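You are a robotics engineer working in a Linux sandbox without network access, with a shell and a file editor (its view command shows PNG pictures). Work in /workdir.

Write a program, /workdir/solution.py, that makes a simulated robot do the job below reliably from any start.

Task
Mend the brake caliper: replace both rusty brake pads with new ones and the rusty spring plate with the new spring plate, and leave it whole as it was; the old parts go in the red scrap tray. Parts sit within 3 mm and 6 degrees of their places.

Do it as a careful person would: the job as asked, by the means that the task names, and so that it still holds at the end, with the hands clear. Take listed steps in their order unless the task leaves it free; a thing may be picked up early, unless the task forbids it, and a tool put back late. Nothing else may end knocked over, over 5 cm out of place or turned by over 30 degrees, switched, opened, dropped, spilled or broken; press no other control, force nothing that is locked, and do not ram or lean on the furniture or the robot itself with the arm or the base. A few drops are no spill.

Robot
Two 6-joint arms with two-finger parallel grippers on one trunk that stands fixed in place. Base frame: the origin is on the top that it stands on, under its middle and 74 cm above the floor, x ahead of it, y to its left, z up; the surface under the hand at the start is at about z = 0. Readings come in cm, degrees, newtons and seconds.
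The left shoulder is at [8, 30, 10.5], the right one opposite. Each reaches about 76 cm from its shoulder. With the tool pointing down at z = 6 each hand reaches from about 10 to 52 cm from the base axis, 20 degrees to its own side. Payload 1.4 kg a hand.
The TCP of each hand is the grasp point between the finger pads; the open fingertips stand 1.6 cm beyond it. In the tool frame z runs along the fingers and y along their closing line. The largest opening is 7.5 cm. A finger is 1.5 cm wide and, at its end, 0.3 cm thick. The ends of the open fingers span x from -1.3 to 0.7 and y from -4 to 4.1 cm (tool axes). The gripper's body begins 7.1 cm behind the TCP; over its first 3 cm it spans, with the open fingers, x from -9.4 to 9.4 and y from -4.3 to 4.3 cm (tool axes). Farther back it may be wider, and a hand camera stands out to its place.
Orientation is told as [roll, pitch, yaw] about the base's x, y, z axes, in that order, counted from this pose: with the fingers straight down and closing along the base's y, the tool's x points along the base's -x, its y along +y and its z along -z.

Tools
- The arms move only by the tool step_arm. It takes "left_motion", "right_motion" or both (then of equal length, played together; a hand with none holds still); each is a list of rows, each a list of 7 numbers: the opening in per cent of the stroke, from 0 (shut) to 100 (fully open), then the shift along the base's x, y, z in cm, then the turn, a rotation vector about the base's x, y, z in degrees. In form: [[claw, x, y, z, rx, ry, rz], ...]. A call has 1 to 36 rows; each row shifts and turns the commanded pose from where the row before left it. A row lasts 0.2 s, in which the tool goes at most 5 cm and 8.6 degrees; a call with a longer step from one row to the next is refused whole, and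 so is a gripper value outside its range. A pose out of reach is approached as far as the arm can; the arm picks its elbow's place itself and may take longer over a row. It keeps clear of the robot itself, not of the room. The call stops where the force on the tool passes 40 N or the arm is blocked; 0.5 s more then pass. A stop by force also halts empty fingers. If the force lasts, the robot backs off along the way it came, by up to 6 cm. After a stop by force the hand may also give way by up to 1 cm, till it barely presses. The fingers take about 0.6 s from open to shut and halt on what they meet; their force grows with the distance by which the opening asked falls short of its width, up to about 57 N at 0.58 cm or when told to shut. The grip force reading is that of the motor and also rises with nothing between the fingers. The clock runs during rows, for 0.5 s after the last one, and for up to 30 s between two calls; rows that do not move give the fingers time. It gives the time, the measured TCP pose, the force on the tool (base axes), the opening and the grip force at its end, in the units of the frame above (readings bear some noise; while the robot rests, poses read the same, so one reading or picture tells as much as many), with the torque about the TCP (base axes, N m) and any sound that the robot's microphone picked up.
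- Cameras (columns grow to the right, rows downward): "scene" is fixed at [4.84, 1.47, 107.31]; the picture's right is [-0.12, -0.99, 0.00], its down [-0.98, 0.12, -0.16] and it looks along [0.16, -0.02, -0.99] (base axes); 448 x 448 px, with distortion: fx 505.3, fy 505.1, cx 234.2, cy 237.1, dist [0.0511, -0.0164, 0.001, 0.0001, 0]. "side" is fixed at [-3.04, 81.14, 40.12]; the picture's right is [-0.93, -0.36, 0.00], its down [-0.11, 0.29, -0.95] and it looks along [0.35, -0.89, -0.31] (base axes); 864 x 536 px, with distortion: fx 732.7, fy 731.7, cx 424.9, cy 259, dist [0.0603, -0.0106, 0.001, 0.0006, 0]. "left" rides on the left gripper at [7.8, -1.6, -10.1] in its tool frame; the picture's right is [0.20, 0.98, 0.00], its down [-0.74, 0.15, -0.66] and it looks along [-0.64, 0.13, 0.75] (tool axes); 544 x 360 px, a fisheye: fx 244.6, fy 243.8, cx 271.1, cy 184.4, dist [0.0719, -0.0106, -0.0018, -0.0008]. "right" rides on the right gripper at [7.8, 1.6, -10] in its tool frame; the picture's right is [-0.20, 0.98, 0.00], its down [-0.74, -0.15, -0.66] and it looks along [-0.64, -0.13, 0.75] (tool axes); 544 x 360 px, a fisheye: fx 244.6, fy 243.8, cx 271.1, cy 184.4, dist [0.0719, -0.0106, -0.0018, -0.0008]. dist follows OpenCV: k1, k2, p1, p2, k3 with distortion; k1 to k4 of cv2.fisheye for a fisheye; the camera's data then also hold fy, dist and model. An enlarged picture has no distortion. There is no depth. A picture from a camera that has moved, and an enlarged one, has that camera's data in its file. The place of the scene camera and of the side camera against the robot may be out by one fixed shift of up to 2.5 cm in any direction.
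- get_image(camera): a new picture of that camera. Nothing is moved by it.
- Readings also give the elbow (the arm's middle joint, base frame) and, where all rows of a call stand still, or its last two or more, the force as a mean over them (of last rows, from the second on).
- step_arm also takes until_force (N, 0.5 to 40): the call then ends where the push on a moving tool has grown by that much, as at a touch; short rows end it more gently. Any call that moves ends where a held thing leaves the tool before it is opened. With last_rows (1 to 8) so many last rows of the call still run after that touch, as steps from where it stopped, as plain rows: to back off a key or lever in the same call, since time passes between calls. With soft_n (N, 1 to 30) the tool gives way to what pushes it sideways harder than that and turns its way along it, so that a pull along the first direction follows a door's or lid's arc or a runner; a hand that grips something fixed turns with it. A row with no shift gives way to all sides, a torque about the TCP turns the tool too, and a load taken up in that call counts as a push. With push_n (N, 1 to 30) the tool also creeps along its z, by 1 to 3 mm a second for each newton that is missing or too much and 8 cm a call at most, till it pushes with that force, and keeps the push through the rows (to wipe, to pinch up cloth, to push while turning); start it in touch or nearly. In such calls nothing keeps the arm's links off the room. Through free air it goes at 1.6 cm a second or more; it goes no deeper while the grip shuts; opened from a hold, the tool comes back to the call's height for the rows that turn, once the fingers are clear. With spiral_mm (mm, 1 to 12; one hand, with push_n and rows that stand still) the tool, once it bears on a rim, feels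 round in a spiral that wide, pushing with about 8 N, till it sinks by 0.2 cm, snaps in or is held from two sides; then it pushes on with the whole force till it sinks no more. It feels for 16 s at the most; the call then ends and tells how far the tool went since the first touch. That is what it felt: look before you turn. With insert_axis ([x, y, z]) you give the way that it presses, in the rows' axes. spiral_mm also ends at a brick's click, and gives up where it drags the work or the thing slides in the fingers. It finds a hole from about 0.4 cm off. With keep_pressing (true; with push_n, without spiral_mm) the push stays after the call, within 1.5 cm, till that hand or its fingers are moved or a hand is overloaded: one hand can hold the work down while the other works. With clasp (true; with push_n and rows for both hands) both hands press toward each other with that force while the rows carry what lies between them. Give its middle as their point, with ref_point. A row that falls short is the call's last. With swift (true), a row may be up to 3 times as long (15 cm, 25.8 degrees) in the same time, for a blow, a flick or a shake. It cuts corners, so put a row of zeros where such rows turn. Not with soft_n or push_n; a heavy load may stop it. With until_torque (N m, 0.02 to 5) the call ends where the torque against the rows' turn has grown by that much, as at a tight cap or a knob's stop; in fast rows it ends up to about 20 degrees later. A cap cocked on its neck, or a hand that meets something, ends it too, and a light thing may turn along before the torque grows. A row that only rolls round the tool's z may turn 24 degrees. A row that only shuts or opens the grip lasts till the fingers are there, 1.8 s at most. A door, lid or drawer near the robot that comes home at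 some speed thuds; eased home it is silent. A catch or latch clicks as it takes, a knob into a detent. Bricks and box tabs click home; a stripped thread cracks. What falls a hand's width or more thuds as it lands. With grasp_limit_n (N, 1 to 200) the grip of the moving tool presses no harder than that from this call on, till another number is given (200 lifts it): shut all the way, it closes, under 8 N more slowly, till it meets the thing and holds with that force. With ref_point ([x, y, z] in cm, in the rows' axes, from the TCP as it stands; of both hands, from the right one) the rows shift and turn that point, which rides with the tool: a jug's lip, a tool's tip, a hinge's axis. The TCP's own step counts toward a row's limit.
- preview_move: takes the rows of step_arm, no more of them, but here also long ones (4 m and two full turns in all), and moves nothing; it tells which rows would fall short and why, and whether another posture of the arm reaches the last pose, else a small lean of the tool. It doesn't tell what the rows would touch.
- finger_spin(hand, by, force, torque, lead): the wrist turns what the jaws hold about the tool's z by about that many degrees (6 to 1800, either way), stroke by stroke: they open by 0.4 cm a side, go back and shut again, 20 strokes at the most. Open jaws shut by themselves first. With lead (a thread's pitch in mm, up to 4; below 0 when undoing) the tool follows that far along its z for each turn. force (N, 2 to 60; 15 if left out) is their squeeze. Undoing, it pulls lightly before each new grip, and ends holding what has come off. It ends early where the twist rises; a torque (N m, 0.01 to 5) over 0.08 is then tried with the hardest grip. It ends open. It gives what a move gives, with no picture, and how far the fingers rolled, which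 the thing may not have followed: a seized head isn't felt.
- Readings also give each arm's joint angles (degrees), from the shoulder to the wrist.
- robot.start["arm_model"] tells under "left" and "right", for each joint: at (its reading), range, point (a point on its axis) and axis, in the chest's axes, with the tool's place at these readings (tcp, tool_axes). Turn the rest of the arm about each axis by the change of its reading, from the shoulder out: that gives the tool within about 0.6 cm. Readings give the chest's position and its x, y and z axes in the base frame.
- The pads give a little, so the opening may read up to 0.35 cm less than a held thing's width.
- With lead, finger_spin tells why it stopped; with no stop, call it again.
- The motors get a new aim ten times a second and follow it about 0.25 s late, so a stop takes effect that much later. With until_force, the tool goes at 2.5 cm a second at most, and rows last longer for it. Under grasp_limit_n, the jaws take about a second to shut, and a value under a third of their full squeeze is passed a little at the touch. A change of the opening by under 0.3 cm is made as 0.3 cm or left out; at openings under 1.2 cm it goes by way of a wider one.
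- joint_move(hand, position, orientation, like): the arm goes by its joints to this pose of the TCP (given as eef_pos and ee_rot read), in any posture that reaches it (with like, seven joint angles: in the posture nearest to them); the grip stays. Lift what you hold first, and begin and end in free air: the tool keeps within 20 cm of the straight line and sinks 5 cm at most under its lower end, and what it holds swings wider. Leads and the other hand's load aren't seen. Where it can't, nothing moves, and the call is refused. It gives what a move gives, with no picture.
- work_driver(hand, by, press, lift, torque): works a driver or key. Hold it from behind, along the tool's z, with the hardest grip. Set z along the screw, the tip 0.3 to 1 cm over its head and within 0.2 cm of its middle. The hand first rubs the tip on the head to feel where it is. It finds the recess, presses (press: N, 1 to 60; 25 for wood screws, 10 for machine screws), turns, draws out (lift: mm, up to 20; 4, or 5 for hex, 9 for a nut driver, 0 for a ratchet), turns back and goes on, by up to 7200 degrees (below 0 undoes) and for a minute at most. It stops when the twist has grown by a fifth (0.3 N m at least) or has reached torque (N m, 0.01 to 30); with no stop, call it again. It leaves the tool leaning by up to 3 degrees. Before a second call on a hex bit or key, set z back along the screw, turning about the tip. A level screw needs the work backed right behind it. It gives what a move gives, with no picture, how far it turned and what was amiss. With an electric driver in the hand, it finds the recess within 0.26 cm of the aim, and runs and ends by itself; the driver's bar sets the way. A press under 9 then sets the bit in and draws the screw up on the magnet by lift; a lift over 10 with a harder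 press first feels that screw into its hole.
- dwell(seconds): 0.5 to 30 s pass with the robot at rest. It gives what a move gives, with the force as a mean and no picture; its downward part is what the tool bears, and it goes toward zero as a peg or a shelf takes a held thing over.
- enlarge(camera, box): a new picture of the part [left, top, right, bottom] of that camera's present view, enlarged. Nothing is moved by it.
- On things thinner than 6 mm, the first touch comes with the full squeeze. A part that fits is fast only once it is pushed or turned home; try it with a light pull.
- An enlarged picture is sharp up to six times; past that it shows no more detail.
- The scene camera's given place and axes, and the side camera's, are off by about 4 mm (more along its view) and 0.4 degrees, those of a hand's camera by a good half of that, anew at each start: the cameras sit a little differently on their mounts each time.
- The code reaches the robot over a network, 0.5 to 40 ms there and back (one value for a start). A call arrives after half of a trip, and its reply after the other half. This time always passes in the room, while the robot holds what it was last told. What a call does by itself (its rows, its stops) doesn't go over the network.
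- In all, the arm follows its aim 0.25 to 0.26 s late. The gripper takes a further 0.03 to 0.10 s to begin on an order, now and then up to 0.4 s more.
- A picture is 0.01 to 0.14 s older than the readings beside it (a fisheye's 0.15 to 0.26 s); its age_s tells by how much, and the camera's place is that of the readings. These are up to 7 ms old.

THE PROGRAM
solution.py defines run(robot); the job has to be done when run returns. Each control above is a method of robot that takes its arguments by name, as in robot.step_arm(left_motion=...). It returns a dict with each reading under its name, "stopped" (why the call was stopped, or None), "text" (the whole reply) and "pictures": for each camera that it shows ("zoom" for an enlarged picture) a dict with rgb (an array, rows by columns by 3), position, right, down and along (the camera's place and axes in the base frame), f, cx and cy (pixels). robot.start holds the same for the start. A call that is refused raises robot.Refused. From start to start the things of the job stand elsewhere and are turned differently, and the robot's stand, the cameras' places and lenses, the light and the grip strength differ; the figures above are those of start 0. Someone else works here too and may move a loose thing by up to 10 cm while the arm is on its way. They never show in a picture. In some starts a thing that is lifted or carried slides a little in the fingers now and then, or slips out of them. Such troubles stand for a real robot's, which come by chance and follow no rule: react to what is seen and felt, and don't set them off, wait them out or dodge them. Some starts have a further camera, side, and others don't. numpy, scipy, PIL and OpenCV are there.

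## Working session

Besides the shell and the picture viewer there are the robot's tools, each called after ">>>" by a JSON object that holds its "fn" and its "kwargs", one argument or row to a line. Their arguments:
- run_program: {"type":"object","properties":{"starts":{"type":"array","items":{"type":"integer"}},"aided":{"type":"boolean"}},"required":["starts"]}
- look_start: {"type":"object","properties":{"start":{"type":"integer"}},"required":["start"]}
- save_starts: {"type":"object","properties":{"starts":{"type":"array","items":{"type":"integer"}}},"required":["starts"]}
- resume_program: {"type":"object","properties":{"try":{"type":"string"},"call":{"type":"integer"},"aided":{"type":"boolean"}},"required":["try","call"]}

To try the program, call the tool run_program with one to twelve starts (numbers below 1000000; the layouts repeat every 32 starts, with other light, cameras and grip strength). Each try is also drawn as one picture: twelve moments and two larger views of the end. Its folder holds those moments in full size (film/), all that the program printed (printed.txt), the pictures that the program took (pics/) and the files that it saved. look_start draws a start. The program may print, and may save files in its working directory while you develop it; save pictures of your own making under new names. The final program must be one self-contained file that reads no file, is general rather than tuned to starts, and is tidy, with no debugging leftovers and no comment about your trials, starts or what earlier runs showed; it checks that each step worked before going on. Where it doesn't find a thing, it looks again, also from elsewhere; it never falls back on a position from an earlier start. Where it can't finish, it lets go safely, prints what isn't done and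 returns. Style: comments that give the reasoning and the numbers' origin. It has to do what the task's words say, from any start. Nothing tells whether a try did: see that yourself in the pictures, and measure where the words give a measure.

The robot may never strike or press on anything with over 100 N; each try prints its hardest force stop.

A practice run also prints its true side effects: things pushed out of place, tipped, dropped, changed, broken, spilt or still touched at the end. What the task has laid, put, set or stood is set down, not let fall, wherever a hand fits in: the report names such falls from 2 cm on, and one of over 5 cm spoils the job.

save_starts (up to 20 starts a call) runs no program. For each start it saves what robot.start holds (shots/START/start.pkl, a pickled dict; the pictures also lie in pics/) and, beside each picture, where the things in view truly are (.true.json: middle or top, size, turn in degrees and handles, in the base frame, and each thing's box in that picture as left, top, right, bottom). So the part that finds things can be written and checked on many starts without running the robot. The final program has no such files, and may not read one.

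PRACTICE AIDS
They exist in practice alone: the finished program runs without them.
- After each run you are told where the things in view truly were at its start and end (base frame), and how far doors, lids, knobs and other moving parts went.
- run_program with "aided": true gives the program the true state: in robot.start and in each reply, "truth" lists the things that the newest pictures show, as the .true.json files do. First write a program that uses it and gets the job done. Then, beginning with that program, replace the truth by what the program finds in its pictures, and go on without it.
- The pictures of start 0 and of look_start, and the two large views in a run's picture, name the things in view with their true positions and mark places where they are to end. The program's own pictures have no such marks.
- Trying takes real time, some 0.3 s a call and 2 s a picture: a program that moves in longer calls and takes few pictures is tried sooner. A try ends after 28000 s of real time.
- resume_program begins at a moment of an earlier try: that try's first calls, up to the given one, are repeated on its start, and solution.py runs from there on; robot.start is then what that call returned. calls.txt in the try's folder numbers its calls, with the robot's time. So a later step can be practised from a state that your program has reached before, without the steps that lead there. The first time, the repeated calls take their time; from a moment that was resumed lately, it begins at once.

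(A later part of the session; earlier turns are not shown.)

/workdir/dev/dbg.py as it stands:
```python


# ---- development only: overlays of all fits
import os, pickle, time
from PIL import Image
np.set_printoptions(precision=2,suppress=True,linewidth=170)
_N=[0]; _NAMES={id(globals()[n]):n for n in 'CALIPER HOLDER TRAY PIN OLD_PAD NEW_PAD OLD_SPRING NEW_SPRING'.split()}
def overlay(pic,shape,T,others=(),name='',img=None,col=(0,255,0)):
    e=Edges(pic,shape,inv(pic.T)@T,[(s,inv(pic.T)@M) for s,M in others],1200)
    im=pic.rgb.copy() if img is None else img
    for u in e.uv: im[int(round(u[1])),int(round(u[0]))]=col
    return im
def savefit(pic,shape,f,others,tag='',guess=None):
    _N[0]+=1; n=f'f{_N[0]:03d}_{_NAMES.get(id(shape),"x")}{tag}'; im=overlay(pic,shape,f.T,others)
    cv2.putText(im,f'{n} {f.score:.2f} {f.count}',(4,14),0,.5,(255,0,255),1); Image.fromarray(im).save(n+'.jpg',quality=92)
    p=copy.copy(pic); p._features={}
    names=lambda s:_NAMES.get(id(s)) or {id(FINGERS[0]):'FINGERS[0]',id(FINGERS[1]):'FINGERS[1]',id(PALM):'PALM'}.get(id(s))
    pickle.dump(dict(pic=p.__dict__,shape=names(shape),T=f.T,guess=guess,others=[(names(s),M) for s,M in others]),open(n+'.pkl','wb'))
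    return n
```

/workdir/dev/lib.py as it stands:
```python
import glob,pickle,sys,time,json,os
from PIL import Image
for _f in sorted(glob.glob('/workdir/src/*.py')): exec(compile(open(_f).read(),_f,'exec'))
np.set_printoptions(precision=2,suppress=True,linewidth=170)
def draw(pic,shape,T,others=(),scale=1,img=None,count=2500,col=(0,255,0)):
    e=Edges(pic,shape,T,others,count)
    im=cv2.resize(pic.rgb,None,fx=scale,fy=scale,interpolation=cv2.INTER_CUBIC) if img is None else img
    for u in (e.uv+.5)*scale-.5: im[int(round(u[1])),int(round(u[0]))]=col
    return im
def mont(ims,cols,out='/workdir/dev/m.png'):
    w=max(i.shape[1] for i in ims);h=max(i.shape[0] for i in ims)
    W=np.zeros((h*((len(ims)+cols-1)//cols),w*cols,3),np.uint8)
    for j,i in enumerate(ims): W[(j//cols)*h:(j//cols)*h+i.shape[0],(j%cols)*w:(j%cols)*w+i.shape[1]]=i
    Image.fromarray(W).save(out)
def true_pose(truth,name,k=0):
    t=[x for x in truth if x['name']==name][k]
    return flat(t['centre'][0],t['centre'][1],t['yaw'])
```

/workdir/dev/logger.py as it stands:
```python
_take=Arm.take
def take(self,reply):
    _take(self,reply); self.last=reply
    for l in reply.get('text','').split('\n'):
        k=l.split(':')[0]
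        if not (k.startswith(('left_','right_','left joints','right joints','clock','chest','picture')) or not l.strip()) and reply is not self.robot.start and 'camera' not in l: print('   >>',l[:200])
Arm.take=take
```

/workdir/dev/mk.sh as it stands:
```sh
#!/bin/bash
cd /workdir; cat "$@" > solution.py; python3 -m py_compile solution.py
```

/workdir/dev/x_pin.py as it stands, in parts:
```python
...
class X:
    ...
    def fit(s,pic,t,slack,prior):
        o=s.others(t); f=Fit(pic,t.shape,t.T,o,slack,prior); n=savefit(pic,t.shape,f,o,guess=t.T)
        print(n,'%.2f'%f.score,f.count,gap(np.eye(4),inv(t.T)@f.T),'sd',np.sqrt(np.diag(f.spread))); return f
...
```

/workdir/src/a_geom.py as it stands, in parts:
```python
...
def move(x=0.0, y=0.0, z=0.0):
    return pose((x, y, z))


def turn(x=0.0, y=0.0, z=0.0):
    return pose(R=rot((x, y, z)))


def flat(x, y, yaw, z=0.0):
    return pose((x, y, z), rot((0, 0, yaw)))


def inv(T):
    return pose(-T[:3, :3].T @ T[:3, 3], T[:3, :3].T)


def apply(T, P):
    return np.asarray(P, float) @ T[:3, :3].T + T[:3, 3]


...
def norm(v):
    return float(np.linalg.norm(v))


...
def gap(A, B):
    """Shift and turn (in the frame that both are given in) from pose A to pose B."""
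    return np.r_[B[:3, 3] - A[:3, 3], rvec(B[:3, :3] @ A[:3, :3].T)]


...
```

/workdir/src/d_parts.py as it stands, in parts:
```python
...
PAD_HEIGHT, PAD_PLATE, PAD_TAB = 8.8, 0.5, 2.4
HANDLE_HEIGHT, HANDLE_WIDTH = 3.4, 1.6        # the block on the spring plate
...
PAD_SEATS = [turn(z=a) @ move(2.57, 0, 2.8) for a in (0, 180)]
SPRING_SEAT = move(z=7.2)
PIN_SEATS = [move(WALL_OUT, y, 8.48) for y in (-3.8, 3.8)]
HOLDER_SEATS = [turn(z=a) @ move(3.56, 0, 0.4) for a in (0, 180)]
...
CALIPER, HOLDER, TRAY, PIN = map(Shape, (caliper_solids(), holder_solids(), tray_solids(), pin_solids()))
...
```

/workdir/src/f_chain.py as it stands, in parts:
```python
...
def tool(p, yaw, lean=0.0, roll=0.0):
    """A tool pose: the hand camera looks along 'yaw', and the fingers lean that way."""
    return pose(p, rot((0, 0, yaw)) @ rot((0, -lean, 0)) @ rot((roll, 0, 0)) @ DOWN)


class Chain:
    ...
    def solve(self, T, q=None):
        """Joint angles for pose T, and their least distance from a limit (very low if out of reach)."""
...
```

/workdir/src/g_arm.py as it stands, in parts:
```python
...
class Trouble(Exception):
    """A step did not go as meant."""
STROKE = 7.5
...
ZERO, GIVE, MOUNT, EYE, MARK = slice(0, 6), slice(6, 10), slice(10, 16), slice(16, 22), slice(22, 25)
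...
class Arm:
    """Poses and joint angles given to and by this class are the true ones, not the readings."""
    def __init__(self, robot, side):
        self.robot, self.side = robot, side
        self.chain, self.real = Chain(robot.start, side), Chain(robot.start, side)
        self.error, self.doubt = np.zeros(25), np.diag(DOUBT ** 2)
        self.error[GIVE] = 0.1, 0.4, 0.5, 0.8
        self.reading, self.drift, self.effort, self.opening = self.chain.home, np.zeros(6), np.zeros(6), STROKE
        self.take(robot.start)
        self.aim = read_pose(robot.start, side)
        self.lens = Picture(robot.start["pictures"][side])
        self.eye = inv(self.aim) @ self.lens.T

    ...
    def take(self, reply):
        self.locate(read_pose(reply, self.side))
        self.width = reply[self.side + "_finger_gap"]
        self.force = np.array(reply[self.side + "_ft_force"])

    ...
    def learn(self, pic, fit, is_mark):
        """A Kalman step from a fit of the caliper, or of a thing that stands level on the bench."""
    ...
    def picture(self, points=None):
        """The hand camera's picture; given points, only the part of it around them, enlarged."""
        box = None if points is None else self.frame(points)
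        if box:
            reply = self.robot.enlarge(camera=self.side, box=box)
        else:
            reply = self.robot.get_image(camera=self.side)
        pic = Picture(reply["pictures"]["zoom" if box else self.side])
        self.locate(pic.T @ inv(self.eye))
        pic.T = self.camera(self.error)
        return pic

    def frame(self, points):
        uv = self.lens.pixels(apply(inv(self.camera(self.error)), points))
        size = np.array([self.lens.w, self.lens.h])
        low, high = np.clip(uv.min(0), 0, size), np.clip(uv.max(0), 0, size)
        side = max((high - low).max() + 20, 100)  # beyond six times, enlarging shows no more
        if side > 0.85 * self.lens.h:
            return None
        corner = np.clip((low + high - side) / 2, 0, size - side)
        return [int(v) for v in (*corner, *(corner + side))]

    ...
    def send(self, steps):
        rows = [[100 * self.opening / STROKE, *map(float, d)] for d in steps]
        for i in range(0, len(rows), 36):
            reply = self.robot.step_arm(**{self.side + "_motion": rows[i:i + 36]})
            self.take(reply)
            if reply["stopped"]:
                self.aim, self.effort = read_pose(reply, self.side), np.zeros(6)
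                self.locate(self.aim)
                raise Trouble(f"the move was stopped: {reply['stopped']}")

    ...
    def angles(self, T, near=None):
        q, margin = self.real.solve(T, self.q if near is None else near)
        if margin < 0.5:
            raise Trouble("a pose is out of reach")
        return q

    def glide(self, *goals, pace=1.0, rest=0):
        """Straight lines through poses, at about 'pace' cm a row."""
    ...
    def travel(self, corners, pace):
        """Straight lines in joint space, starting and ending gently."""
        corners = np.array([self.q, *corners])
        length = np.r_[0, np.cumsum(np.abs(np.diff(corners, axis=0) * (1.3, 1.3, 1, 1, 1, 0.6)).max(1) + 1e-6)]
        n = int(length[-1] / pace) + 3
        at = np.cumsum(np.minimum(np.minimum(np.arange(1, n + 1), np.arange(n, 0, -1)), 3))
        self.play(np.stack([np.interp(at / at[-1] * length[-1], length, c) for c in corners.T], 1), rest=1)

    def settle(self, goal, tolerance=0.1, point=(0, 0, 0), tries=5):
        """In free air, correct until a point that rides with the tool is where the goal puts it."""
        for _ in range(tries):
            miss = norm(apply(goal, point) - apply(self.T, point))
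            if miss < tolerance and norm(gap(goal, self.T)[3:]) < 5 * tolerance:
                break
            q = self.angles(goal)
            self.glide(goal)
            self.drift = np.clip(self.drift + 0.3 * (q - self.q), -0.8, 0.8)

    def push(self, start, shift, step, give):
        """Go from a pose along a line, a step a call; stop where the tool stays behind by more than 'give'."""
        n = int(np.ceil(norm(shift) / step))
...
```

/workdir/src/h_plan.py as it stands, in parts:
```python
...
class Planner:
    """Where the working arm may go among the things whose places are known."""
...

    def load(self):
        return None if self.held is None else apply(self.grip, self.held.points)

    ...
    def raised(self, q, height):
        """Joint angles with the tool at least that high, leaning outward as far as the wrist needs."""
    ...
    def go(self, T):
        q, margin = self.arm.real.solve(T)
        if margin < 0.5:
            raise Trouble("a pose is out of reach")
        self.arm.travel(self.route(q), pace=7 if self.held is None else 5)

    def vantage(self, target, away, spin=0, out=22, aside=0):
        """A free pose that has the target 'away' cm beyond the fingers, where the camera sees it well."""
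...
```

View /workdir/dev/m.png

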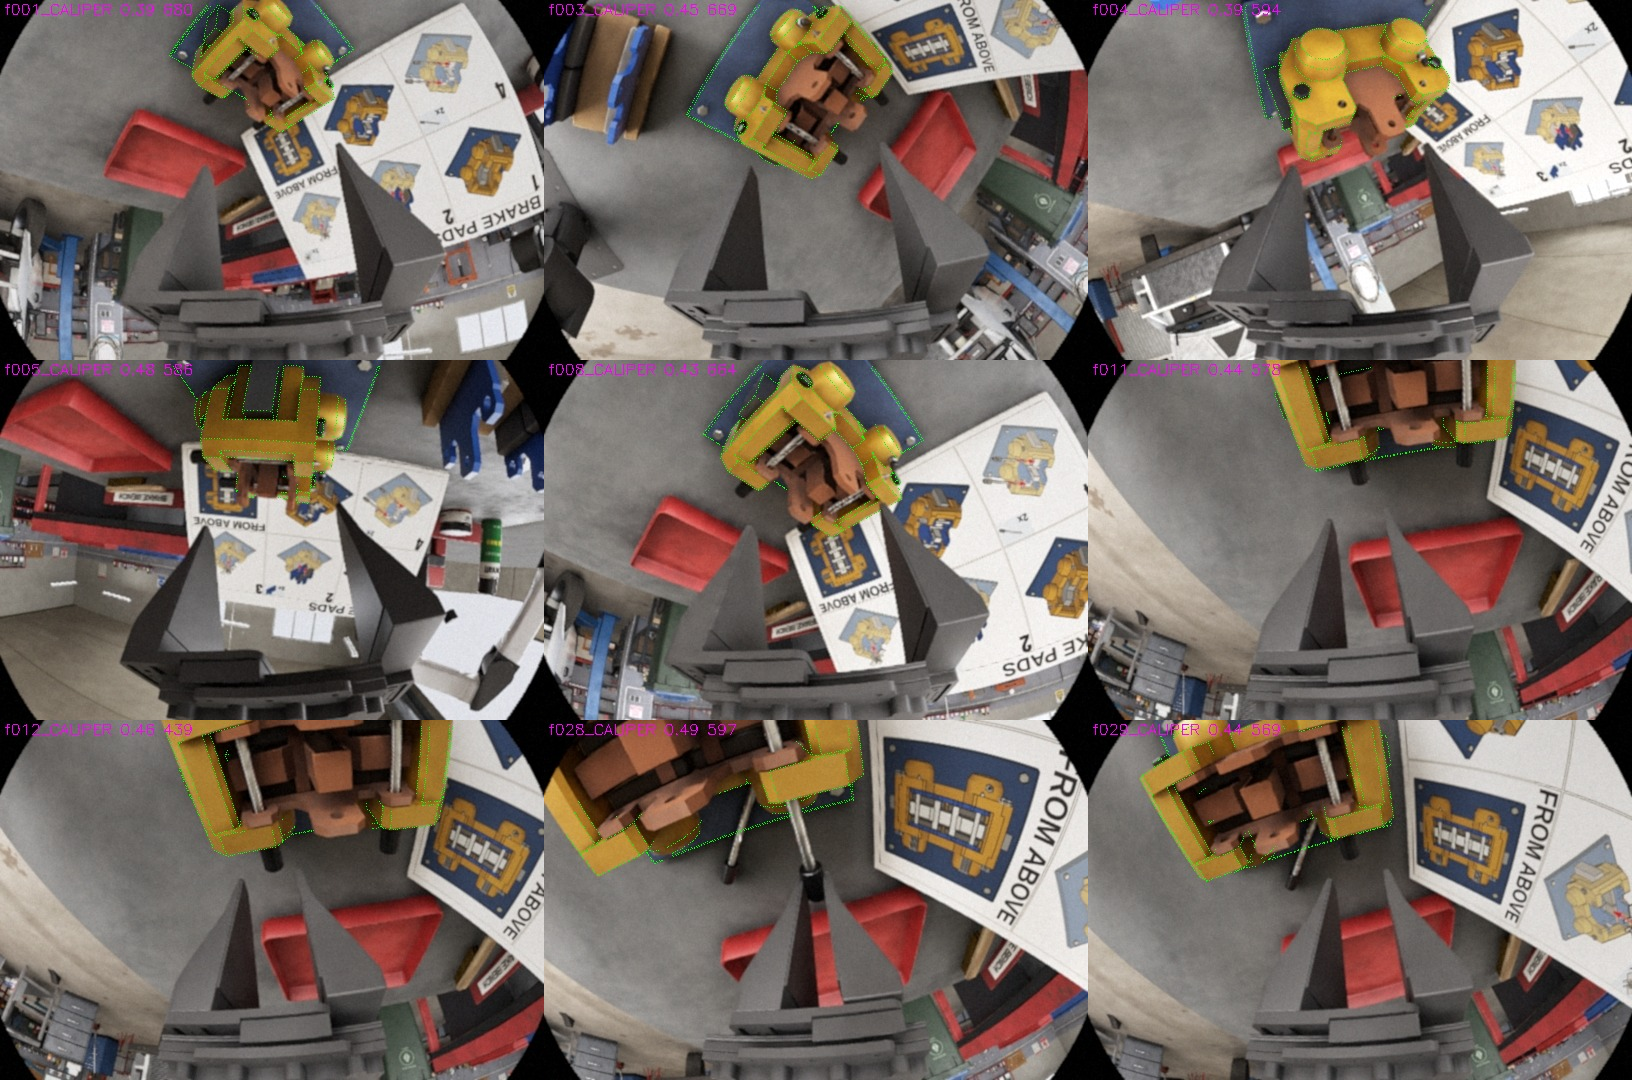

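```bash
cd /workdir && cat > dev/x_cal.py <<'EOF'
def run(robot):
    s=X(robot); a=s.arm; a.travel([s.plan.raised(a.q,19)],5); out=[]
    views=[(18,0,22,0),(15,-50,25,15),(13,-95,28,0),(13,-40,45,-15),(13,40,45,15),(13,95,28,0),(13,50,25,-20),(11,0,15,0),(12,0,25,30),(12,0,25,-30),(9,-45,20,0),(9,45,20,0),(14,0,35,0),(10,-80,20,10)]
    for k,(away,spin,o,aside) in enumerate(views):
        T=s.plan.vantage(apply(s.cal.T,(0,0,5)),away,spin,o,aside)
        if T is None: print('no view',k); continue
        s.plan.go(T); rec=[]
        for j in range(3):
            if j==1: robot.dwell(seconds=1.5)
            pic=a.picture(apply(s.cal.T,CALIPER.corners) if j==2 else None); sl=3 if k==0 else 1.5 if k<4 else .6
            f=s.fit(pic,s.cal,sl,(sl*2,)*3+(sl*3+1,)*3); rec.append(dict(reading=a.reading.copy(),seen=inv(pic.T)@f.T,spread=f.spread,score=f.score,zoom=pic.model is None))
        a.learn(pic,f,True); M=flat(*a.error[MARK])@inv(s.cal.T)
        for t in [s.cal,*s.inside]: t.T=M@t.T
        out.append(rec)
    st={k:v for k,v in robot.start.items() if k!='pictures'}; st['pictures']={a.side:robot.start['pictures'][a.side]}
    pickle.dump(dict(views=out,start=st,side=a.side),open('cal.pkl','wb'))
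EOF
sed '/^def pin_grasp/,$d' dev/x_pin.py > dev/x_X.py; dev/mk.sh src/*.py dev/dbg.py dev/logger.py dev/x_X.py dev/x_cal.py
```

```text
(no output)
```

>>> {"fn": "run_program", "kwargs": {
  "starts": [5,9],
  "aided": true
}}

```text
start 5: the program ran to its end; ended at 78 s after 71 calls; force stops 0; side effects: none; picture: runs/017_start5/film.png
truly, at the start (base frame, cm): new blue brake pad middle [30.9, 22.7, 4.8], turned -92.0 degrees; new blue brake pad middle [31.0, 28.3, 4.8], turned 88.0 degrees; new spring plate middle [15.8, 7.2, 1.7], turned -12.0 degrees; pad pin middle [27.7, 6.1, 8.4], turned -90.0 degrees; pad pin middle [35.3, 6.1, 8.4], turned -90.0 degrees; rusty brake pad middle [31.5, 5.2, 7.2], turned -90.0 degrees; rusty brake pad middle [31.5, 8.8, 7.2], turned 90.0 degrees; rusty spring plate middle [31.5, 7.0, 8.9], turned -90.0 degrees; red scrap tray inside top [35.0, -24.5, 0.4], turned -90.0 degrees; red scrap tray middle [35.0, -24.5, 1.8], turned -90.0 degrees; pad holder middle [31.0, 25.5, 1.2], turned -92.0 degrees; caliper brush middle [62.9, -35.5, 1.9], turned -81.0 degrees; leaflet middle [59.7, 9.5, 13.3], turned -93.0 degrees; caliper cleaner aerosol middle [67.0, 62.0, 10.0], turned -82.0 degrees
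truly, at the end (base frame, cm): new blue brake pad middle [30.9, 22.7, 4.8], turned -92.0 degrees; new blue brake pad middle [31.0, 28.3, 4.8], turned 88.0 degrees; new spring plate middle [15.8, 7.2, 1.7], turned -12.0 degrees; pad pin middle [27.7, 6.1, 8.4], turned -90.0 degrees; pad pin middle [35.3, 6.1, 8.4], turned -90.0 degrees; rusty brake pad middle [31.5, 5.2, 7.2], turned -90.0 degrees; rusty brake pad middle [31.5, 8.8, 7.2], turned 90.0 degrees; rusty spring plate middle [31.5, 7.0, 8.9], turned -90.0 degrees; red scrap tray inside top [35.0, -24.5, 0.4], turned -90.0 degrees; red scrap tray middle [35.0, -24.5, 1.8], turned -90.0 degrees; pad holder middle [31.0, 25.5, 1.2], turned -92.0 degrees; caliper brush middle [62.9, -35.5, 1.9], turned -81.0 degrees; leaflet middle [59.7, 9.5, 13.3], turned -93.0 degrees
.03 0.04 0.05 0.26 0.26 0.2 ]
f017_CALIPER 0.52 756 [-0.05  0.    0.05 -0.12  0.23 -0.07] sd [0.03 0.04 0.05 0.27 0.25 0.2 ]
f018_CALIPER 0.55 819 [-0.06  0.04 -0.02  0.11 -0.01  0.06] sd [0.01 0.01 0.03 0.1  0.11 0.08]
f019_CALIPER 0.47 655 [-0.04 -0.1   0.02  0.09  0.07 -0.61] sd [0.04 0.05 0.06 0.31 0.34 0.25]
f020_CALIPER 0.46 658 [-0.07 -0.02  0.   -0.03  0.14 -0.13] sd [0.04 0.05 0.06 0.31 0.34 0.25]
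f021_CALIPER 0.50 717 [-0.09  0.01  0.    0.16 -0.06 -0.05] sd [0.02 0.01 0.03 0.11 0.14 0.09]
f022_CALIPER 0.49 672 [-0.15 -0.14  0.01 -0.35  0.38 -0.25] sd [0.04 0.05 0.06 0.29 0.28 0.21]
f023_CALIPER 0.47 675 [-0.02 -0.19  0.01 -0.44  0.2  -0.14] sd [0.04 0.05 0.06 0.29 0.29 0.22]
f024_CALIPER 0.55 744 [ 0.03 -0.06 -0.02  0.03 -0.04 -0.2 ] sd [0.01 0.01 0.03 0.1  0.12 0.09]
f025_CALIPER 0.46 660 [ 0.05  0.08  0.04  0.13 -0.2   0.43] sd [0.03 0.05 0.05 0.26 0.24 0.24]
f026_CALIPER 0.48 648 [ 0.02 -0.02 -0.   -0.1  -0.1   0.39] sd [0.03 0.05 0.04 0.26 0.23 0.24]
f027_CALIPER 0.47 714 [ 0.05 -0.03  0.05 -0.04 -0.25  0.12] sd [0.01 0.02 0.02 0.13 0.11 0.11]
f028_CALIPER 0.51 698 [ 0.07  0.14  0.02  0.31 -0.44 -0.18] sd [0.05 0.04 0.05 0.29 0.38 0.3 ]
f029_CALIPER 0.50 693 [ 0.    0.02  0.02  0.11 -0.29 -0.13] sd [0.05 0.05 0.05 0.29 0.37 0.3 ]
f030_CALIPER 0.49 727 [-0.03  0.07  0.02  0.22 -0.25 -0.01] sd [0.02 0.02 0.02 0.13 0.2  0.13]
f031_CALIPER 0.49 711 [-0.06  0.   -0.02 -0.23  0.22  0.1 ] sd [0.04 0.04 0.05 0.25 0.32 0.22]
f032_CALIPER 0.48 715 [ 0.04 -0.08 -0.05 -0.37  0.05 -0.05] sd [0.04 0.04 0.05 0.26 0.33 0.22]
f033_CALIPER 0.52 773 [ 0.07  0.01 -0.01  0.07 -0.1  -0.02] sd [0.02 0.02 0.03 0.11 0.15 0.09]
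f034_CALIPER 0.49 665 [-0.06 -0.24  0.06 -0.97  0.06  0.26] sd [0.03 0.06 0.05 0.27 0.25 0.2 ]
f035_CALIPER 0.50 659 [-0.09 -0.22  0.06 -0.87 -0.02 -0.04] sd [0.03 0.06 0.05 0.27 0.25 0.21]
f036_CALIPER 0.54 703 [-0.05 -0.03 -0.01 -0.1  -0.06  0.1 ] sd [0.01 0.02 0.02 0.1  0.1  0.09]
f037_CALIPER 0.50 670 [ 0.05 -0.01 -0.06  0.12  0.28 -0.44] sd [0.04 0.05 0.06 0.28 0.33 0.23]
f038_CALIPER 0.52 672 [ 0.06 -0.02 -0.08 -0.05  0.12 -0.09] sd [0.04 0.05 0.06 0.28 0.32 0.22]
f039_CALIPER 0.51 741 [ 0.05  0.01 -0.02  0.14 -0.04 -0.15] sd [0.02 0.02 0.03 0.12 0.14 0.09]
f040_CALIPER 0.50 654 [-0.16 -0.02 -0.03 -0.04  0.76 -0.25] sd [0.06 0.04 0.05 0.26 0.41 0.23]
f041_CALIPER 0.50 647 [-0.07 -0.06 -0.04 -0.12  0.51  0.04] sd [0.06 0.04 0.05 0.26 0.41 0.23]
f042_CALIPER 0.49 776 [ 0.02 -0.03 -0.   -0.01 -0.04 -0.08] sd [0.01 0.02 0.03 0.12 0.13 0.08]

start 9: the program ran to its end; ended at 74 s after 71 calls; force stops 0; side effects: none; picture: runs/017_start9/film.png
truly, at the start (base frame, cm): new blue brake pad middle [22.1, -17.2, 4.8], turned -35.0 degrees; new blue brake pad middle [17.5, -14.0, 4.8], turned 145.0 degrees; new spring plate middle [15.4, 0.5, 1.7], turned 142.0 degrees; pad pin middle [36.5, -25.6, 8.4], turned -45.0 degrees; pad pin middle [41.8, -20.2, 8.4], turned -45.0 degrees; rusty brake pad middle [39.8, -23.6, 7.2], turned -45.0 degrees; rusty brake pad middle [37.2, -21.0, 7.2], turned 135.0 degrees; rusty spring plate middle [38.5, -22.3, 8.9], turned -45.0 degrees; red scrap tray inside top [63.3, -42.1, 0.4], turned -45.0 degrees; pad paste tub middle [33.2, 31.8, 2.8], turned -57.0 degrees; caliper cleaner aerosol middle [24.7, 41.7, 10.0], turned -37.0 degrees; leaflet middle [50.2, -4.6, 13.3], turned -47.0 degrees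; pad holder middle [19.8, -15.6, 1.2], turned -35.0 degrees; red scrap tray middle [63.3, -42.1, 1.8], turned -45.0 degrees; sleeve case middle [74.6, 46.5, 16.8], turned 140.0 degrees; sleeve case lid middle [73.6, 45.4, 22.3], turned to -0.0 degrees (shut 0.0, open 105.0)
truly, at the end (base frame, cm): new blue brake pad middle [22.1, -17.2, 4.8], turned -35.0 degrees; new blue brake pad middle [17.5, -14.0, 4.8], turned 145.0 degrees; new spring plate middle [15.4, 0.5, 1.7], turned 142.0 degrees; pad pin middle [36.5, -25.6, 8.4], turned -45.0 degrees; pad pin middle [41.8, -20.2, 8.4], turned -45.0 degrees; rusty brake pad middle [39.8, -23.6, 7.2], turned -45.0 degrees; rusty brake pad middle [37.2, -21.0, 7.2], turned 135.0 degrees; rusty spring plate middle [38.5, -22.3, 8.9], turned -45.0 degrees; red scrap tray inside top [63.3, -42.1, 0.4], turned -45.0 degrees; pad paste tub middle [33.2, 31.8, 2.8], turned -57.0 degrees; pad holder middle [19.8, -15.6, 1.2], turned -35.0 degrees; caliper cleaner aerosol middle [24.7, 41.7, 10.0], turned -37.0 degrees; leaflet middle [50.2, -4.6, 13.3], turned -47.0 degrees; red scrap tray middle [63.3, -42.1, 1.8], turned -45.0 degrees; sleeve case middle [74.6, 46.5, 16.8], turned 140.0 degrees; sleeve case lid middle [73.6, 45.4, 22.3], turned to -0.0 degrees (shut 0.0, open 105.0)
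truly, parts that move: sleeve case lid turns from 0 (shut) to 105 (open) degrees: -0 at the start, -0 to -0 on the way, -0 at the end
.03 0.04 0.05 0.23 0.25 0.21]
f017_CALIPER 0.48 756 [ 0.06 -0.02  0.01 -0.23  0.26 -0.31] sd [0.03 0.04 0.05 0.23 0.26 0.21]
f018_CALIPER 0.48 829 [ 0.03 -0.01  0.02 -0.12  0.03 -0.19] sd [0.01 0.02 0.03 0.11 0.11 0.09]
f019_CALIPER 0.44 695 [ 0.01 -0.01  0.09  0.01  0.27 -0.43] sd [0.04 0.05 0.06 0.3  0.33 0.26]
f020_CALIPER 0.43 691 [ 0.02 -0.09  0.03 -0.22  0.21 -0.3 ] sd [0.04 0.05 0.06 0.31 0.34 0.26]
f021_CALIPER 0.43 757 [-0.02 -0.03  0.05  0.1   0.12 -0.19] sd [0.02 0.01 0.03 0.1  0.14 0.08]
f022_CALIPER 0.41 666 [-0.3  -0.08  0.   -0.2   0.81 -0.47] sd [0.04 0.05 0.06 0.29 0.3  0.22]
f023_CALIPER 0.40 679 [-0.03 -0.18  0.   -0.42  0.42 -0.22] sd [0.04 0.05 0.06 0.29 0.31 0.23]
f024_CALIPER 0.46 729 [-0.   -0.07  0.02  0.01  0.19 -0.22] sd [0.02 0.02 0.03 0.11 0.13 0.09]
f025_CALIPER 0.41 680 [-0.11  0.14  0.06  0.43  0.02  0.62] sd [0.04 0.05 0.06 0.27 0.28 0.24]
f026_CALIPER 0.43 680 [ 0.02 -0.02 -0.06  0.08 -0.18  0.22] sd [0.04 0.05 0.06 0.27 0.28 0.23]
f027_CALIPER 0.43 743 [ 0.03 -0.    0.02  0.18 -0.11  0.02] sd [0.01 0.02 0.03 0.13 0.12 0.1 ]
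f028_CALIPER 0.39 630 [ 0.2  -0.04  0.09  0.2  -0.27 -0.51] sd [0.05 0.04 0.05 0.27 0.41 0.31]
f029_CALIPER 0.41 652 [ 0.   -0.03 -0.01  0.04  0.11 -0.28] sd [0.05 0.04 0.05 0.26 0.4  0.3 ]
f030_CALIPER 0.42 681 [-0.02  0.03 -0.01  0.06  0.11 -0.13] sd [0.03 0.02 0.03 0.14 0.23 0.14]
f031_CALIPER 0.43 689 [-0.29  0.13 -0.02  0.04  0.63  0.47] sd [0.05 0.04 0.06 0.26 0.33 0.23]
f032_CALIPER 0.43 696 [-0.05 -0.04 -0.04 -0.29  0.33  0.08] sd [0.05 0.04 0.05 0.26 0.32 0.23]
f033_CALIPER 0.46 784 [ 0.01  0.04 -0.01  0.07 -0.02  0.09] sd [0.02 0.02 0.03 0.11 0.15 0.09]
f034_CALIPER 0.45 659 [ 0.05 -0.27 -0.02 -0.89 -0.    0.73] sd [0.03 0.05 0.05 0.26 0.25 0.2 ]
f035_CALIPER 0.46 668 [-0.04 -0.17  0.05 -0.51  0.08  0.01] sd [0.03 0.05 0.05 0.25 0.25 0.2 ]
f036_CALIPER 0.47 728 [-0.02 -0.03  0.   -0.07 -0.05  0.07] sd [0.01 0.01 0.02 0.09 0.1  0.08]
f037_CALIPER 0.44 689 [-0.01  0.12 -0.01  0.25  0.38 -0.17] sd [0.05 0.05 0.06 0.27 0.33 0.23]
f038_CALIPER 0.45 682 [-0.01 -0.03 -0.07 -0.03  0.24  0.03] sd [0.05 0.05 0.06 0.27 0.33 0.23]
f039_CALIPER 0.44 751 [ 0.01 -0.   -0.02  0.05  0.05 -0.13] sd [0.02 0.02 0.03 0.13 0.15 0.1 ]
f040_CALIPER 0.43 700 [-0.32 -0.04  0.01 -0.17  1.51 -0.61] sd [0.05 0.04 0.06 0.28 0.38 0.23]
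f041_CALIPER 0.44 708 [-0.14 -0.08 -0.04 -0.26  1.05 -0.12] sd [0.04 0.04 0.06 0.28 0.37 0.23]
f042_CALIPER 0.44 791 [ 0.02 -0.02 -0.03  0.06  0.2  -0.1 ] sd [0.01 0.02 0.03 0.13 0.14 0.09]
```

```bash
cd /workdir
cat dev/truths.py; python3 - <<'EOF'
exec(open('/workdir/dev/lib.py').read())
st=pickle.load(open('shots/5/start.pkl','rb'))
print(st.keys()); c=Chain(st,'left'); print(c.low,c.high,c.home,c.points,c.axes)
print(os.listdir('shots/5/pics'))
t=json.load(open('shots/5/pics/000_scene.true.json'))
for x in t: print(x)
for k in range(32):
    tr={}
    for f in glob.glob(f'shots/{k}/pics/*.true.json'):
        for x in json.load(open(f)): tr[x['name']]=x
    g=lambda n:(('%5.1f %5.1f %4.0f'%(*tr[n]['centre'][:2],tr[n]['yaw'])) if n in tr else '      -         ')
    print(k,'|',' | '.join(g(n) for n in ['rusty spring plate','pad holder','new spring plate','leaflet','caliper cleaner aerosol','pad paste tub','caliper brush']))
EOF
```

```text
import json,pickle,sys
for i in range(32):
    t=json.load(open(f'shots/{i}/pics/000_scene.true.json'))['things']
    s=pickle.load(open(f'shots/{i}/start.pkl','rb'))
    d={}
    for x in t: d.setdefault(x['name'],[]).append(x)
    def f(x): 
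        c=x.get('centre',x.get('top')); return f"({c[0]:.1f},{c[1]:.1f},{c[2]:.1f})@{x['yaw']:.0f}"
    print(i,' | '.join(n[:9]+' '+' '.join(f(x) for x in d.get(n,[])) for n in ['rusty spring plate','pad pin','pad holder','new spring plate','red scrap tray','leaflet']), '| cam',s['pictures']['scene']['position'], list(s['pictures']))
    print('    ', [ (x['name'],x['size']) for x in t if x['name'] in('rusty spring plate','new spring plate')] , [x['size'] for x in d['pad pin']][:1], [x['size'] for x in d['rusty brake pad']][:1],[x['size'] for x in d['red scrap tray']][:1], s['left_eef_pos'], s['right_eef_pos'], sorted(set(d)-{'rusty spring plate','pad pin','pad holder','new spring plate','red scrap tray','leaflet','new blue brake pad','rusty brake pad','red scrap tray inside'}))
dict_keys(['stopped', 'text', 'clock', 'left_eef_pos', 'left_ee_rot', 'left_ft_force', 'left_moment', 'left_finger_gap', 'left_gripper_force', 'left_joint angles', 'left_elbow', 'right_eef_pos', 'right_ee_rot', 'right_ft_force', 'right_moment', 'right_finger_gap', 'right_gripper_force', 'right_joint angles', 'right_elbow', 'chest position', 'chest axes', 'pictures', 'arm_model'])
[-148.  -88.    2.  -88.    2. -118.] [173. 118. 175.  88. 178. 118.] [ 0.22 24.89 72.86 81.82 89.61  0.7 ] [[ 6.   29.99  6.4 ]
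 [ 8.   29.98 10.49]
 [19.11 29.94 34.44]
 [44.19 29.84 37.09]
 [48.2  29.83 29.72]
 [44.28 29.82 26.16]] [[ 0.    0.   -1.  ]
 [ 0.    1.    0.  ]
 [ 0.    1.    0.  ]
 [ 0.    1.    0.  ]
 [ 1.   -0.    0.01]
 [-0.01  0.01  1.  ]]
['000_scene.png', '000_left.json', '000_left.png', '000_side.true.json', '000_scene.json', '000_scene.true.json', '000_right.true.json', '000_right.png', '000_left.true.json', '000_side.json', '000_right.json', '000_side.png']
time_s
thingsTraceback (most recent call last):
  File "<stdin>", line 10, in <module>
TypeError: string indices must be integers, not 'str'
```

```bash
cd /workdir && cat >> dev/lib.py <<'EOF'
def all_truth(k):
    tr={}
    for f in sorted(glob.glob(f'/workdir/shots/{k}/pics/*.true.json')):
        for x in json.load(open(f))['things']: tr[x['name']]=x
    return tr
EOF
python3 - <<'EOF'
exec(open('/workdir/dev/lib.py').read())
for k in range(32):
    tr=all_truth(k)
    g=lambda n:(('%3.0f %3.0f %4.0f'%(*tr[n]['centre'][:2],tr[n]['yaw'])) if n in tr else '     -      ')
    print('%2d'%k,'|','|'.join(g(n) for n in ['rusty spring plate','pad holder','new spring plate','leaflet','caliper cleaner aerosol','pad paste tub','caliper brush']))
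for n,x in all_truth(9).items(): print(n,x.get('size'),[k for k in x if k not in('name','centre','size','yaw','box')])
print(all_truth(0)['caliper brush'])
EOF
```

```text
 0 |  32   7  -90| 41  26  -94| 17  20  178| 62  17  -86| 67  62  -82|     -      | 63 -36  -81
 1 |  32   7  -90| 29  34  -59| 27  52   -5| 55  16  -77| 67  62  -82| 66  49 -102| 63 -36  -81
 2 |  32   7  -90| 24  24  -74| 39  43  122| 54  12  -92| 67  62  -82| 66  49 -102| 63 -36  -81
 3 |  38 -22  -45| 20 -20  -84| 18   1  151| 60  -1  -48| 25  42  -37| 33  32  -57|     -      
 4 |  32 -22  -45| 10 -14  -23| 35  -8 -115| 53  -3  -44| 18  42  -37| 26  32  -57|     -      
 5 |  32   7  -90| 31  26  -92| 16   7  -12| 60  10  -93| 67  62  -82|     -      | 63 -36  -81
 6 |  32   7  -90| 36  30  -78| 47  19 -174| 62  12  -89| 67  62  -82| 66  49 -102| 63 -36  -81
 7 |  32   7  -90| 30  24  -97| 28  37   65| 56  16  -95| 67  62  -82| 66  49 -102| 63 -36  -81
 8 |  38 -22  -45| 18  -6  -58| 11  11   75| 52   4  -46| 25  42  -37| 33  32  -57|     -      
 9 |  38 -22  -45| 20 -16  -35| 15   0  142| 50  -5  -47| 25  42  -37| 33  32  -57|     -      
10 |  32   7  -90| 27  22  -87| 42  47  105| 58  15  -89| 67  62  -82| 66  49 -102| 63 -36  -81
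11 |  32   7  -90| 31  24  -84| 34  45  -59| 58  21  -93| 67  62  -82|     -      | 63 -36  -81
12 |  38 -22  -45| 28  -8  -56| 22   5 -110| 52   2  -43| 25  42  -37| 33  32  -57|     -      
13 |  38 -22  -45| 20 -14  -43| 34  -6  -51| 57  -0  -43| 25  42  -37| 33  32  -57|     -      
14 |  32   7  -90| 42  24  -89| 39  37  -71| 62   2  -87| 67  62  -82| 66  49 -102| 63 -36  -81
15 |  32   7  -90| 33  30  -84| 16  20  169| 60   3  -86| 67  62  -82| 66  49 -102| 63 -36  -81
16 |  32 -22  -45| 14  -7  -61| 12  19  114| 58  -5  -47| 18  42  -37| 26  32  -57|     -      
17 |  38 -22  -45| 17 -14  -77| 15   5  -68| 53   0  -32| 25  42  -37| 33  32  -57|     -      
18 |  32   7  -90| 40  31 -121| 41  46   55| 62   8  -90| 67  62  -82| 66  49 -102| 63 -36  -81
19 |  32   7  -90| 37  30 -101| 23  38   13| 62   1  -93| 67  62  -82|     -      | 63 -36  -81
20 |  32  -8  -45| 12  -7   -7| 43   3 -113| 57  11  -43| 18  56  -37| 26  46  -57|     -      
21 |  32   7  -90| 25  25  -92| 40  27  -47| 60  -0  -90| 67  62  -82| 66  49 -102| 63 -36  -81
22 |  32   7  -90| 35  25  -71| 21  34 -180| 58  16 -103| 67  62  -82| 66  49 -102| 63 -36  -81
23 |  32   7  -90| 27  25  -73| 32  38   62| 58  19 -104| 67  62  -82| 66  49 -102| 63 -36  -81
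24 |  32   7  -90| 34  29  -85| 47  38   96| 60   9  -85| 67  62  -82| 66  49 -102| 63 -36  -81
25 |  38 -22  -45| 14 -11  -64|  9  12    4| 52  -1  -34| 25  42  -37| 33  32  -57|     -      
26 |  32   7  -90| 38  24 -112| 35  40 -106| 59   6  -90| 67  62  -82| 66  49 -102| 63 -36  -81
27 |  32   7  -90| 32  27 -110| 48  40 -116| 61   8  -88| 67  62  -82| 66  49 -102| 63 -36  -81
28 |  32   7  -90| 24  32  -97| 30  46    1| 55  20  -93| 67  62  -82| 66  49 -102| 63 -36  -81
29 |  32   7  -90| 40  22 -108| 48  43   46| 61  10  -91| 67  62  -82| 66  49 -102| 63 -36  -81
30 |  32   7  -90| 40  26  -92| 16  22 -143| 60   9  -86| 67  62  -82| 66  49 -102| 63 -36  -81
31 |  32   7  -90| 35  23  -89| 18  10   -8| 56  17  -96| 67  62  -82| 66  49 -102| 63 -36  -81
new blue brake pad [1.5, 10.0, 8.8] ['tilt', 'foot_top_z']
new spring plate [3.9, 9.8, 3.4] ['tilt', 'foot_top_z']
pad pin [1.3, 1.3, 10.7] ['tilt', 'foot_top_z']
rusty brake pad [1.5, 10.0, 8.8] ['tilt', 'foot_top_z']
rusty spring plate [3.9, 9.8, 3.4] ['tilt', 'foot_top_z']
red scrap tray inside [20.4, 22.4] ['top']
pad paste tub [8.2, 8.2, 5.5] ['tilt', 'foot_top_z']
caliper cleaner aerosol [5.8, 5.8, 20.0] ['tilt', 'foot_top_z']
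leaflet [42.0, 19.3, 26.5] ['tilt', 'foot_top_z']
pad holder [10.0, 11.2, 2.4] ['tilt', 'foot_top_z']
red scrap tray [22.0, 24.0, 3.5] ['tilt', 'foot_top_z']
sleeve case [30.0, 25.2, 5.6] ['tilt', 'foot_top_z', 'handles']
sleeve case lid None ['handles', 'moves', 'axis', 'pivot', 'now', 'shut_open']
{'name': 'caliper brush', 'centre': [62.9, -35.5, 1.9], 'size': [23.0, 2.8, 3.8], 'yaw': -81.0, 'tilt': 0, 'foot_top_z': [0.0, 3.8], 'box': [297, 204, 351, 243]}
```

```bash
cd /workdir && python3 - <<'EOF'
import re
s=open('src/g_arm.py').read()
s=s.replace('''        self.reading, self.drift, self.effort, self.opening = self.chain.home, np.zeros(6), np.zeros(6), STROKE
''','''        self.reading, self.drift, self.effort, self.opening = self.chain.home, np.zeros(6), np.zeros(6), STROKE
        self.rested = True
''')
s=s.replace('''        box = None if points is None else self.frame(points)
        if box:''','''        if not self.rested:  # the soft joints creep on, and a picture is a quarter of a second old
            self.take(self.robot.dwell(seconds=0.7))
            self.rested = True
        box = None if points is None else self.frame(points)
        if box:''')
s=s.replace('''        side = max((high - low).max() + 20, 100)  # beyond six times, enlarging shows no more
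        if side > 0.85 * self.lens.h:
            return None
''','''        side = np.clip((high - low).max() + 20, 100, 300)  # beyond six times, enlarging shows no more
''')
s=s.replace('''            self.take(reply)
            if reply["stopped"]:''','''            self.take(reply)
            self.rested = False
            if reply["stopped"]:''')
s=s.replace('''        for _ in range(tries):
            miss = norm(apply(goal, point) - apply(self.T, point))
            if miss < tolerance and norm(gap(goal, self.T)[3:]) < 5 * tolerance:
                break
            q = self.angles(goal)
            self.glide(goal)
            self.drift = np.clip(self.drift + 0.3 * (q - self.q), -0.8, 0.8)
''','''        for _ in range(tries):
            miss = norm(apply(goal, point) - apply(self.T, point))
            if miss < tolerance and norm(gap(goal, self.T)[3:]) < 5 * tolerance:
                break
            q = self.angles(goal)
            self.glide(goal)
            if norm(gap(goal, self.T)[:3]) > 0.8:  # more than friction explains
                raise Trouble("something is in the way")
            self.drift = np.clip(self.drift + 0.3 * (q - self.q), -0.8, 0.8)
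''')
open('src/g_arm.py','w').write(s)

s=open('src/h_plan.py').read()
s=s.replace('''    def load(self):''','''    def allows(self, poses, width, without=(), load=None, room=0.3, margin=3.0):
        """Whether the arm reaches all these poses, that far from its joints' limits and from the other things."""
        qs = []
        for T in poses:
            q, spare = self.arm.real.solve(T, qs[-1] if qs else None)
            if spare < margin:
                return False
            qs.append(q)
        obstacles = self.obstacles(*without)
        return all(self.room(q, width, obstacles, load, room) >= room for q in qs)

    def load(self):''')
open('src/h_plan.py','w').write(s)
EOF
cat > dev/feas.py <<'EOF'
exec(open('/workdir/dev/lib.py').read())
class R:
    def __init__(s,k): s.start=pickle.load(open(f'/workdir/shots/{k}/start.pkl','rb'))
def tp(x): return flat(*x['centre'][:2],x['yaw'])
def pad_grasp(yaw,lean,depth=2.2): return tool((-PAD_PLATE/2,0,PAD_HEIGHT-depth),yaw,lean)@move(z=-1.6)
def spring_grasp(yaw,lean,roll=0,depth=1.5): return tool((0,0,HANDLE_HEIGHT-depth),yaw,lean,roll)@move(z=-1.6)
def pin_grasp(lean,roll,depth=.6): return turn(x=roll)@tool((1.4,0,0),0,lean)@move(z=depth-1.6)
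def marg(a,Ts):
    q=None;m=99
    for T in Ts:
        q,x=a.real.solve(T,q); m=min(m,x)
    return m
for k in range(32):
    tr=all_truth(k); C=tp(tr['rusty spring plate']); a=Arm(R(k),'left' if C[1,3]>0 else 'right'); H=tp(tr['pad holder']); S=tp(tr['new spring plate']); P=Planner(a,[])
    if k in (0,3,4,20):
        print('  cal pads',[[int(marg(a,[C@move(z=z)@M@pad_grasp(y,l) for z in (0,7.2)])) for l in (5,10,15,20,25,30,35)] for M,y in zip(PAD_SEATS,(90,-90))])
        print('  cal spring',[[int(marg(a,[C@move(z=z)@SPRING_SEAT@spring_grasp(y,l) for z in (0,5.2)])) for l in (5,10,15,20,25,30,35)] for y in (0,180)])
        for M in PIN_SEATS: print('  cal pin',[[int(marg(a,[C@M@move(x,0,z)@pin_grasp(l,r) for x,z in ((0,0),(10,0),(0.5,4))])) for l in (0,6,12,18)] for r in (-20,-10,0,10,20)])
    def room(T): return P.room(a.real.solve(T)[0],3,[],enough=9)
    print(k,'pads',[[int(marg(a,[H@move(z=z)@M@pad_grasp(y,l) for z in (0,3)])) for l in (15,20,25)] for M,y in zip(HOLDER_SEATS,(90,-90))],'%.1f'%room(H@HOLDER_SEATS[0]@pad_grasp(90,20)),
      'spring',[[int(max(marg(a,[move(z=z)@S@spring_grasp(y,l,r) for z in (0,3)]) for r in (0,))) for l in (12,18,24)] for y in (0,180)],['%.1f'%room(S@spring_grasp(y,18)) for y in (0,180)])
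EOF
python3 dev/feas.py
```

```text
  cal pads [[-3, 1, 6, 11, 15, 20, 25], [0, 4, 9, 14, 18, 23, 27]]
  cal spring [[4, 8, 12, 16, 20, 24, 28], [-10, -13, -15, -18, -21, -26, -32]]
  cal pin [[-90, -90, -9, 3], [-90, -9, 5, 13], [-9, 5, 16, 22], [4, 15, 24, 30], [13, 24, 32, 38]]
  cal pin [[-90, -90, -90, -90], [-90, -90, -90, -90], [-90, -90, 1, 15], [-90, 6, 18, 27], [8, 21, 31, 38]]
0 pads [[27, 33, 40], [27, 34, 40]] 6.8 spring [[-21, -26, -31], [26, 26, 23]] ['-1.9', '-0.3']
1 pads [[26, 29, 33], [26, 29, 33]] 5.8 spring [[32, 36, 39], [-9, -13, -17]] ['1.7', '1.7']
2 pads [[22, 24, 27], [21, 23, 26]] 5.6 spring [[18, 14, 10], [24, 25, 25]] ['1.7', '1.7']
  cal pads [[-1, 3, 9, 14, 19, 25, 30], [0, 6, 11, 16, 22, 27, 32]]
  cal spring [[4, 7, 10, 13, 15, 18, 20], [0, -3, -7, -11, -15, -20, -25]]
  cal pin [[-90, -14, -4, 0], [-9, 1, 6, 11], [3, 11, 16, 21], [14, 20, 25, 30], [23, 29, 34, 39]]
  cal pin [[-90, -90, -90, -90], [-90, -90, -90, 0], [-90, -1, 9, 14], [5, 15, 22, 27], [20, 28, 34, 39]]
3 pads [[19, 21, 23], [20, 22, 24]] -1.8 spring [[25, 25, 25], [20, 17, 13]] ['1.7', '1.7']
  cal pads [[2, 7, 11, 15, 19, 24, 28], [3, 7, 12, 16, 20, 25, 29]]
  cal spring [[6, 8, 10, 12, 13, 14, 15], [2, 0, -3, -6, -10, -13, -17]]
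  cal pin [[-5, -2, 1, 4], [2, 6, 9, 13], [10, 14, 17, 21], [17, 21, 25, 29], [23, 28, 32, 36]]
  cal pin [[-19, -11, -7, -3], [-3, 0, 4, 7], [7, 11, 15, 18], [17, 21, 25, 29], [27, 31, 35, 39]]
4 pads [[20, 23, 25], [21, 23, 25]] -1.3 spring [[-34, -36, -38], [32, 39, 47]] ['1.7', '1.7']
5 pads [[27, 32, 37], [28, 32, 37]] 5.7 spring [[32, 34, 37], [-6, -11, -15]] ['1.7', '1.7']
6 pads [[28, 33, 38], [28, 34, 39]] 6.8 spring [[-40, -42, -43], [26, 36, 45]] ['1.7', '1.7']
7 pads [[27, 32, 37], [28, 32, 37]] 5.7 spring [[32, 35, 36], [-13, -18, -22]] ['1.7', '1.7']
8 pads [[26, 31, 35], [25, 29, 33]] 5.9 spring [[29, 38, 48], [-54, -54, -55]] ['1.7', '1.7']
9 pads [[24, 28, 31], [24, 28, 31]] 1.6 spring [[28, 30, 32], [7, 3, 0]] ['1.7', '1.7']
10 pads [[25, 29, 32], [25, 29, 32]] 5.4 spring [[20, 21, 21], [15, 12, 9]] ['1.7', '1.7']
11 pads [[27, 31, 35], [27, 31, 36]] 6.8 spring [[25, 24, 23], [23, 22, 18]] ['1.7', '1.7']
12 pads [[28, 34, 40], [27, 33, 39]] 6.8 spring [[-57, -57, -57], [32, 40, 49]] ['1.7', '1.7']
13 pads [[25, 29, 32], [25, 29, 32]] 1.8 spring [[20, 19, 17], [20, 20, 18]] ['1.7', '1.7']
14 pads [[26, 32, 39], [27, 33, 40]] 6.8 spring [[24, 24, 24], [21, 18, 14]] ['1.7', '1.7']
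15 pads [[28, 33, 38], [28, 33, 38]] 6.8 spring [[-27, -32, -36], [27, 26, 23]] ['-1.6', '-1.4']
16 pads [[24, 27, 30], [23, 26, 29]] 4.8 spring [[9, 22, 33], [-90, -90, -90]] ['1.7', '0.9']
17 pads [[19, 21, 22], [21, 22, 24]] 1.6 spring [[-26, -28, -31], [31, 38, 44]] ['1.7', '1.7']
18 pads [[26, 32, 37], [23, 29, 34]] 6.8 spring [[30, 38, 45], [-32, -34, -36]] ['1.7', '1.7']
19 pads [[28, 34, 40], [28, 33, 39]] 6.8 spring [[33, 30, 26], [-51, -52, -53]] ['-1.4', '1.7']
  cal pads [[0, 6, 12, 19, 25, 31, 38], [0, 6, 13, 19, 25, 32, 38]]
  cal spring [[2, 2, 2, 2, 1, 0, 0], [2, 1, 0, -1, -3, -5, -7]]
  cal pin [[-13, -12, -10, -9], [-1, 0, 0, 1], [9, 10, 12, 13], [20, 22, 23, 24], [31, 33, 34, 36]]
  cal pin [[-90, -90, -90, -29], [-13, -11, -9, -7], [3, 5, 6, 7], [17, 19, 21, 22], [31, 33, 35, 36]]
20 pads [[27, 31, 35], [27, 31, 36]] 4.5 spring [[-90, -90, -90], [8, 23, 35]] ['0.7', '1.7']
21 pads [[24, 27, 30], [23, 27, 30]] 1.7 spring [[32, 37, 43], [-20, -22, -26]] ['1.7', '1.7']
22 pads [[26, 30, 35], [27, 32, 37]] 6.8 spring [[-46, -48, -50], [30, 26, 22]] ['1.4', '-4.1']
23 pads [[24, 26, 29], [23, 26, 29]] 6.1 spring [[34, 38, 42], [-17, -21, -24]] ['1.7', '1.7']
24 pads [[28, 33, 38], [28, 34, 39]] 6.8 spring [[15, 15, 15], [13, 11, 9]] ['1.7', '1.7']
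25 pads [[21, 23, 25], [22, 24, 26]] 1.7 spring [[17, 17, 17], [13, 11, 8]] ['1.7', '1.7']
26 pads [[28, 34, 40], [27, 33, 39]] 6.8 spring [[-6, -10, -14], [31, 35, 38]] ['1.7', '1.7']
27 pads [[28, 33, 37], [28, 32, 37]] 6.2 spring [[-11, -14, -17], [21, 27, 33]] ['1.7', '1.7']
28 pads [[22, 25, 27], [22, 25, 28]] -0.3 spring [[35, 40, 45], [-28, -31, -34]] ['1.7', '1.7']
29 pads [[27, 34, 40], [27, 33, 40]] 6.8 spring [[24, 33, 42], [-34, -35, -37]] ['1.7', '1.7']
30 pads [[27, 33, 40], [27, 34, 40]] 6.8 spring [[14, 7, -1], [19, 18, 16]] ['0.6', '0.2']
31 pads [[28, 33, 38], [28, 34, 39]] 6.8 spring [[32, 34, 37], [-9, -14, -18]] ['1.7', '1.7']
```

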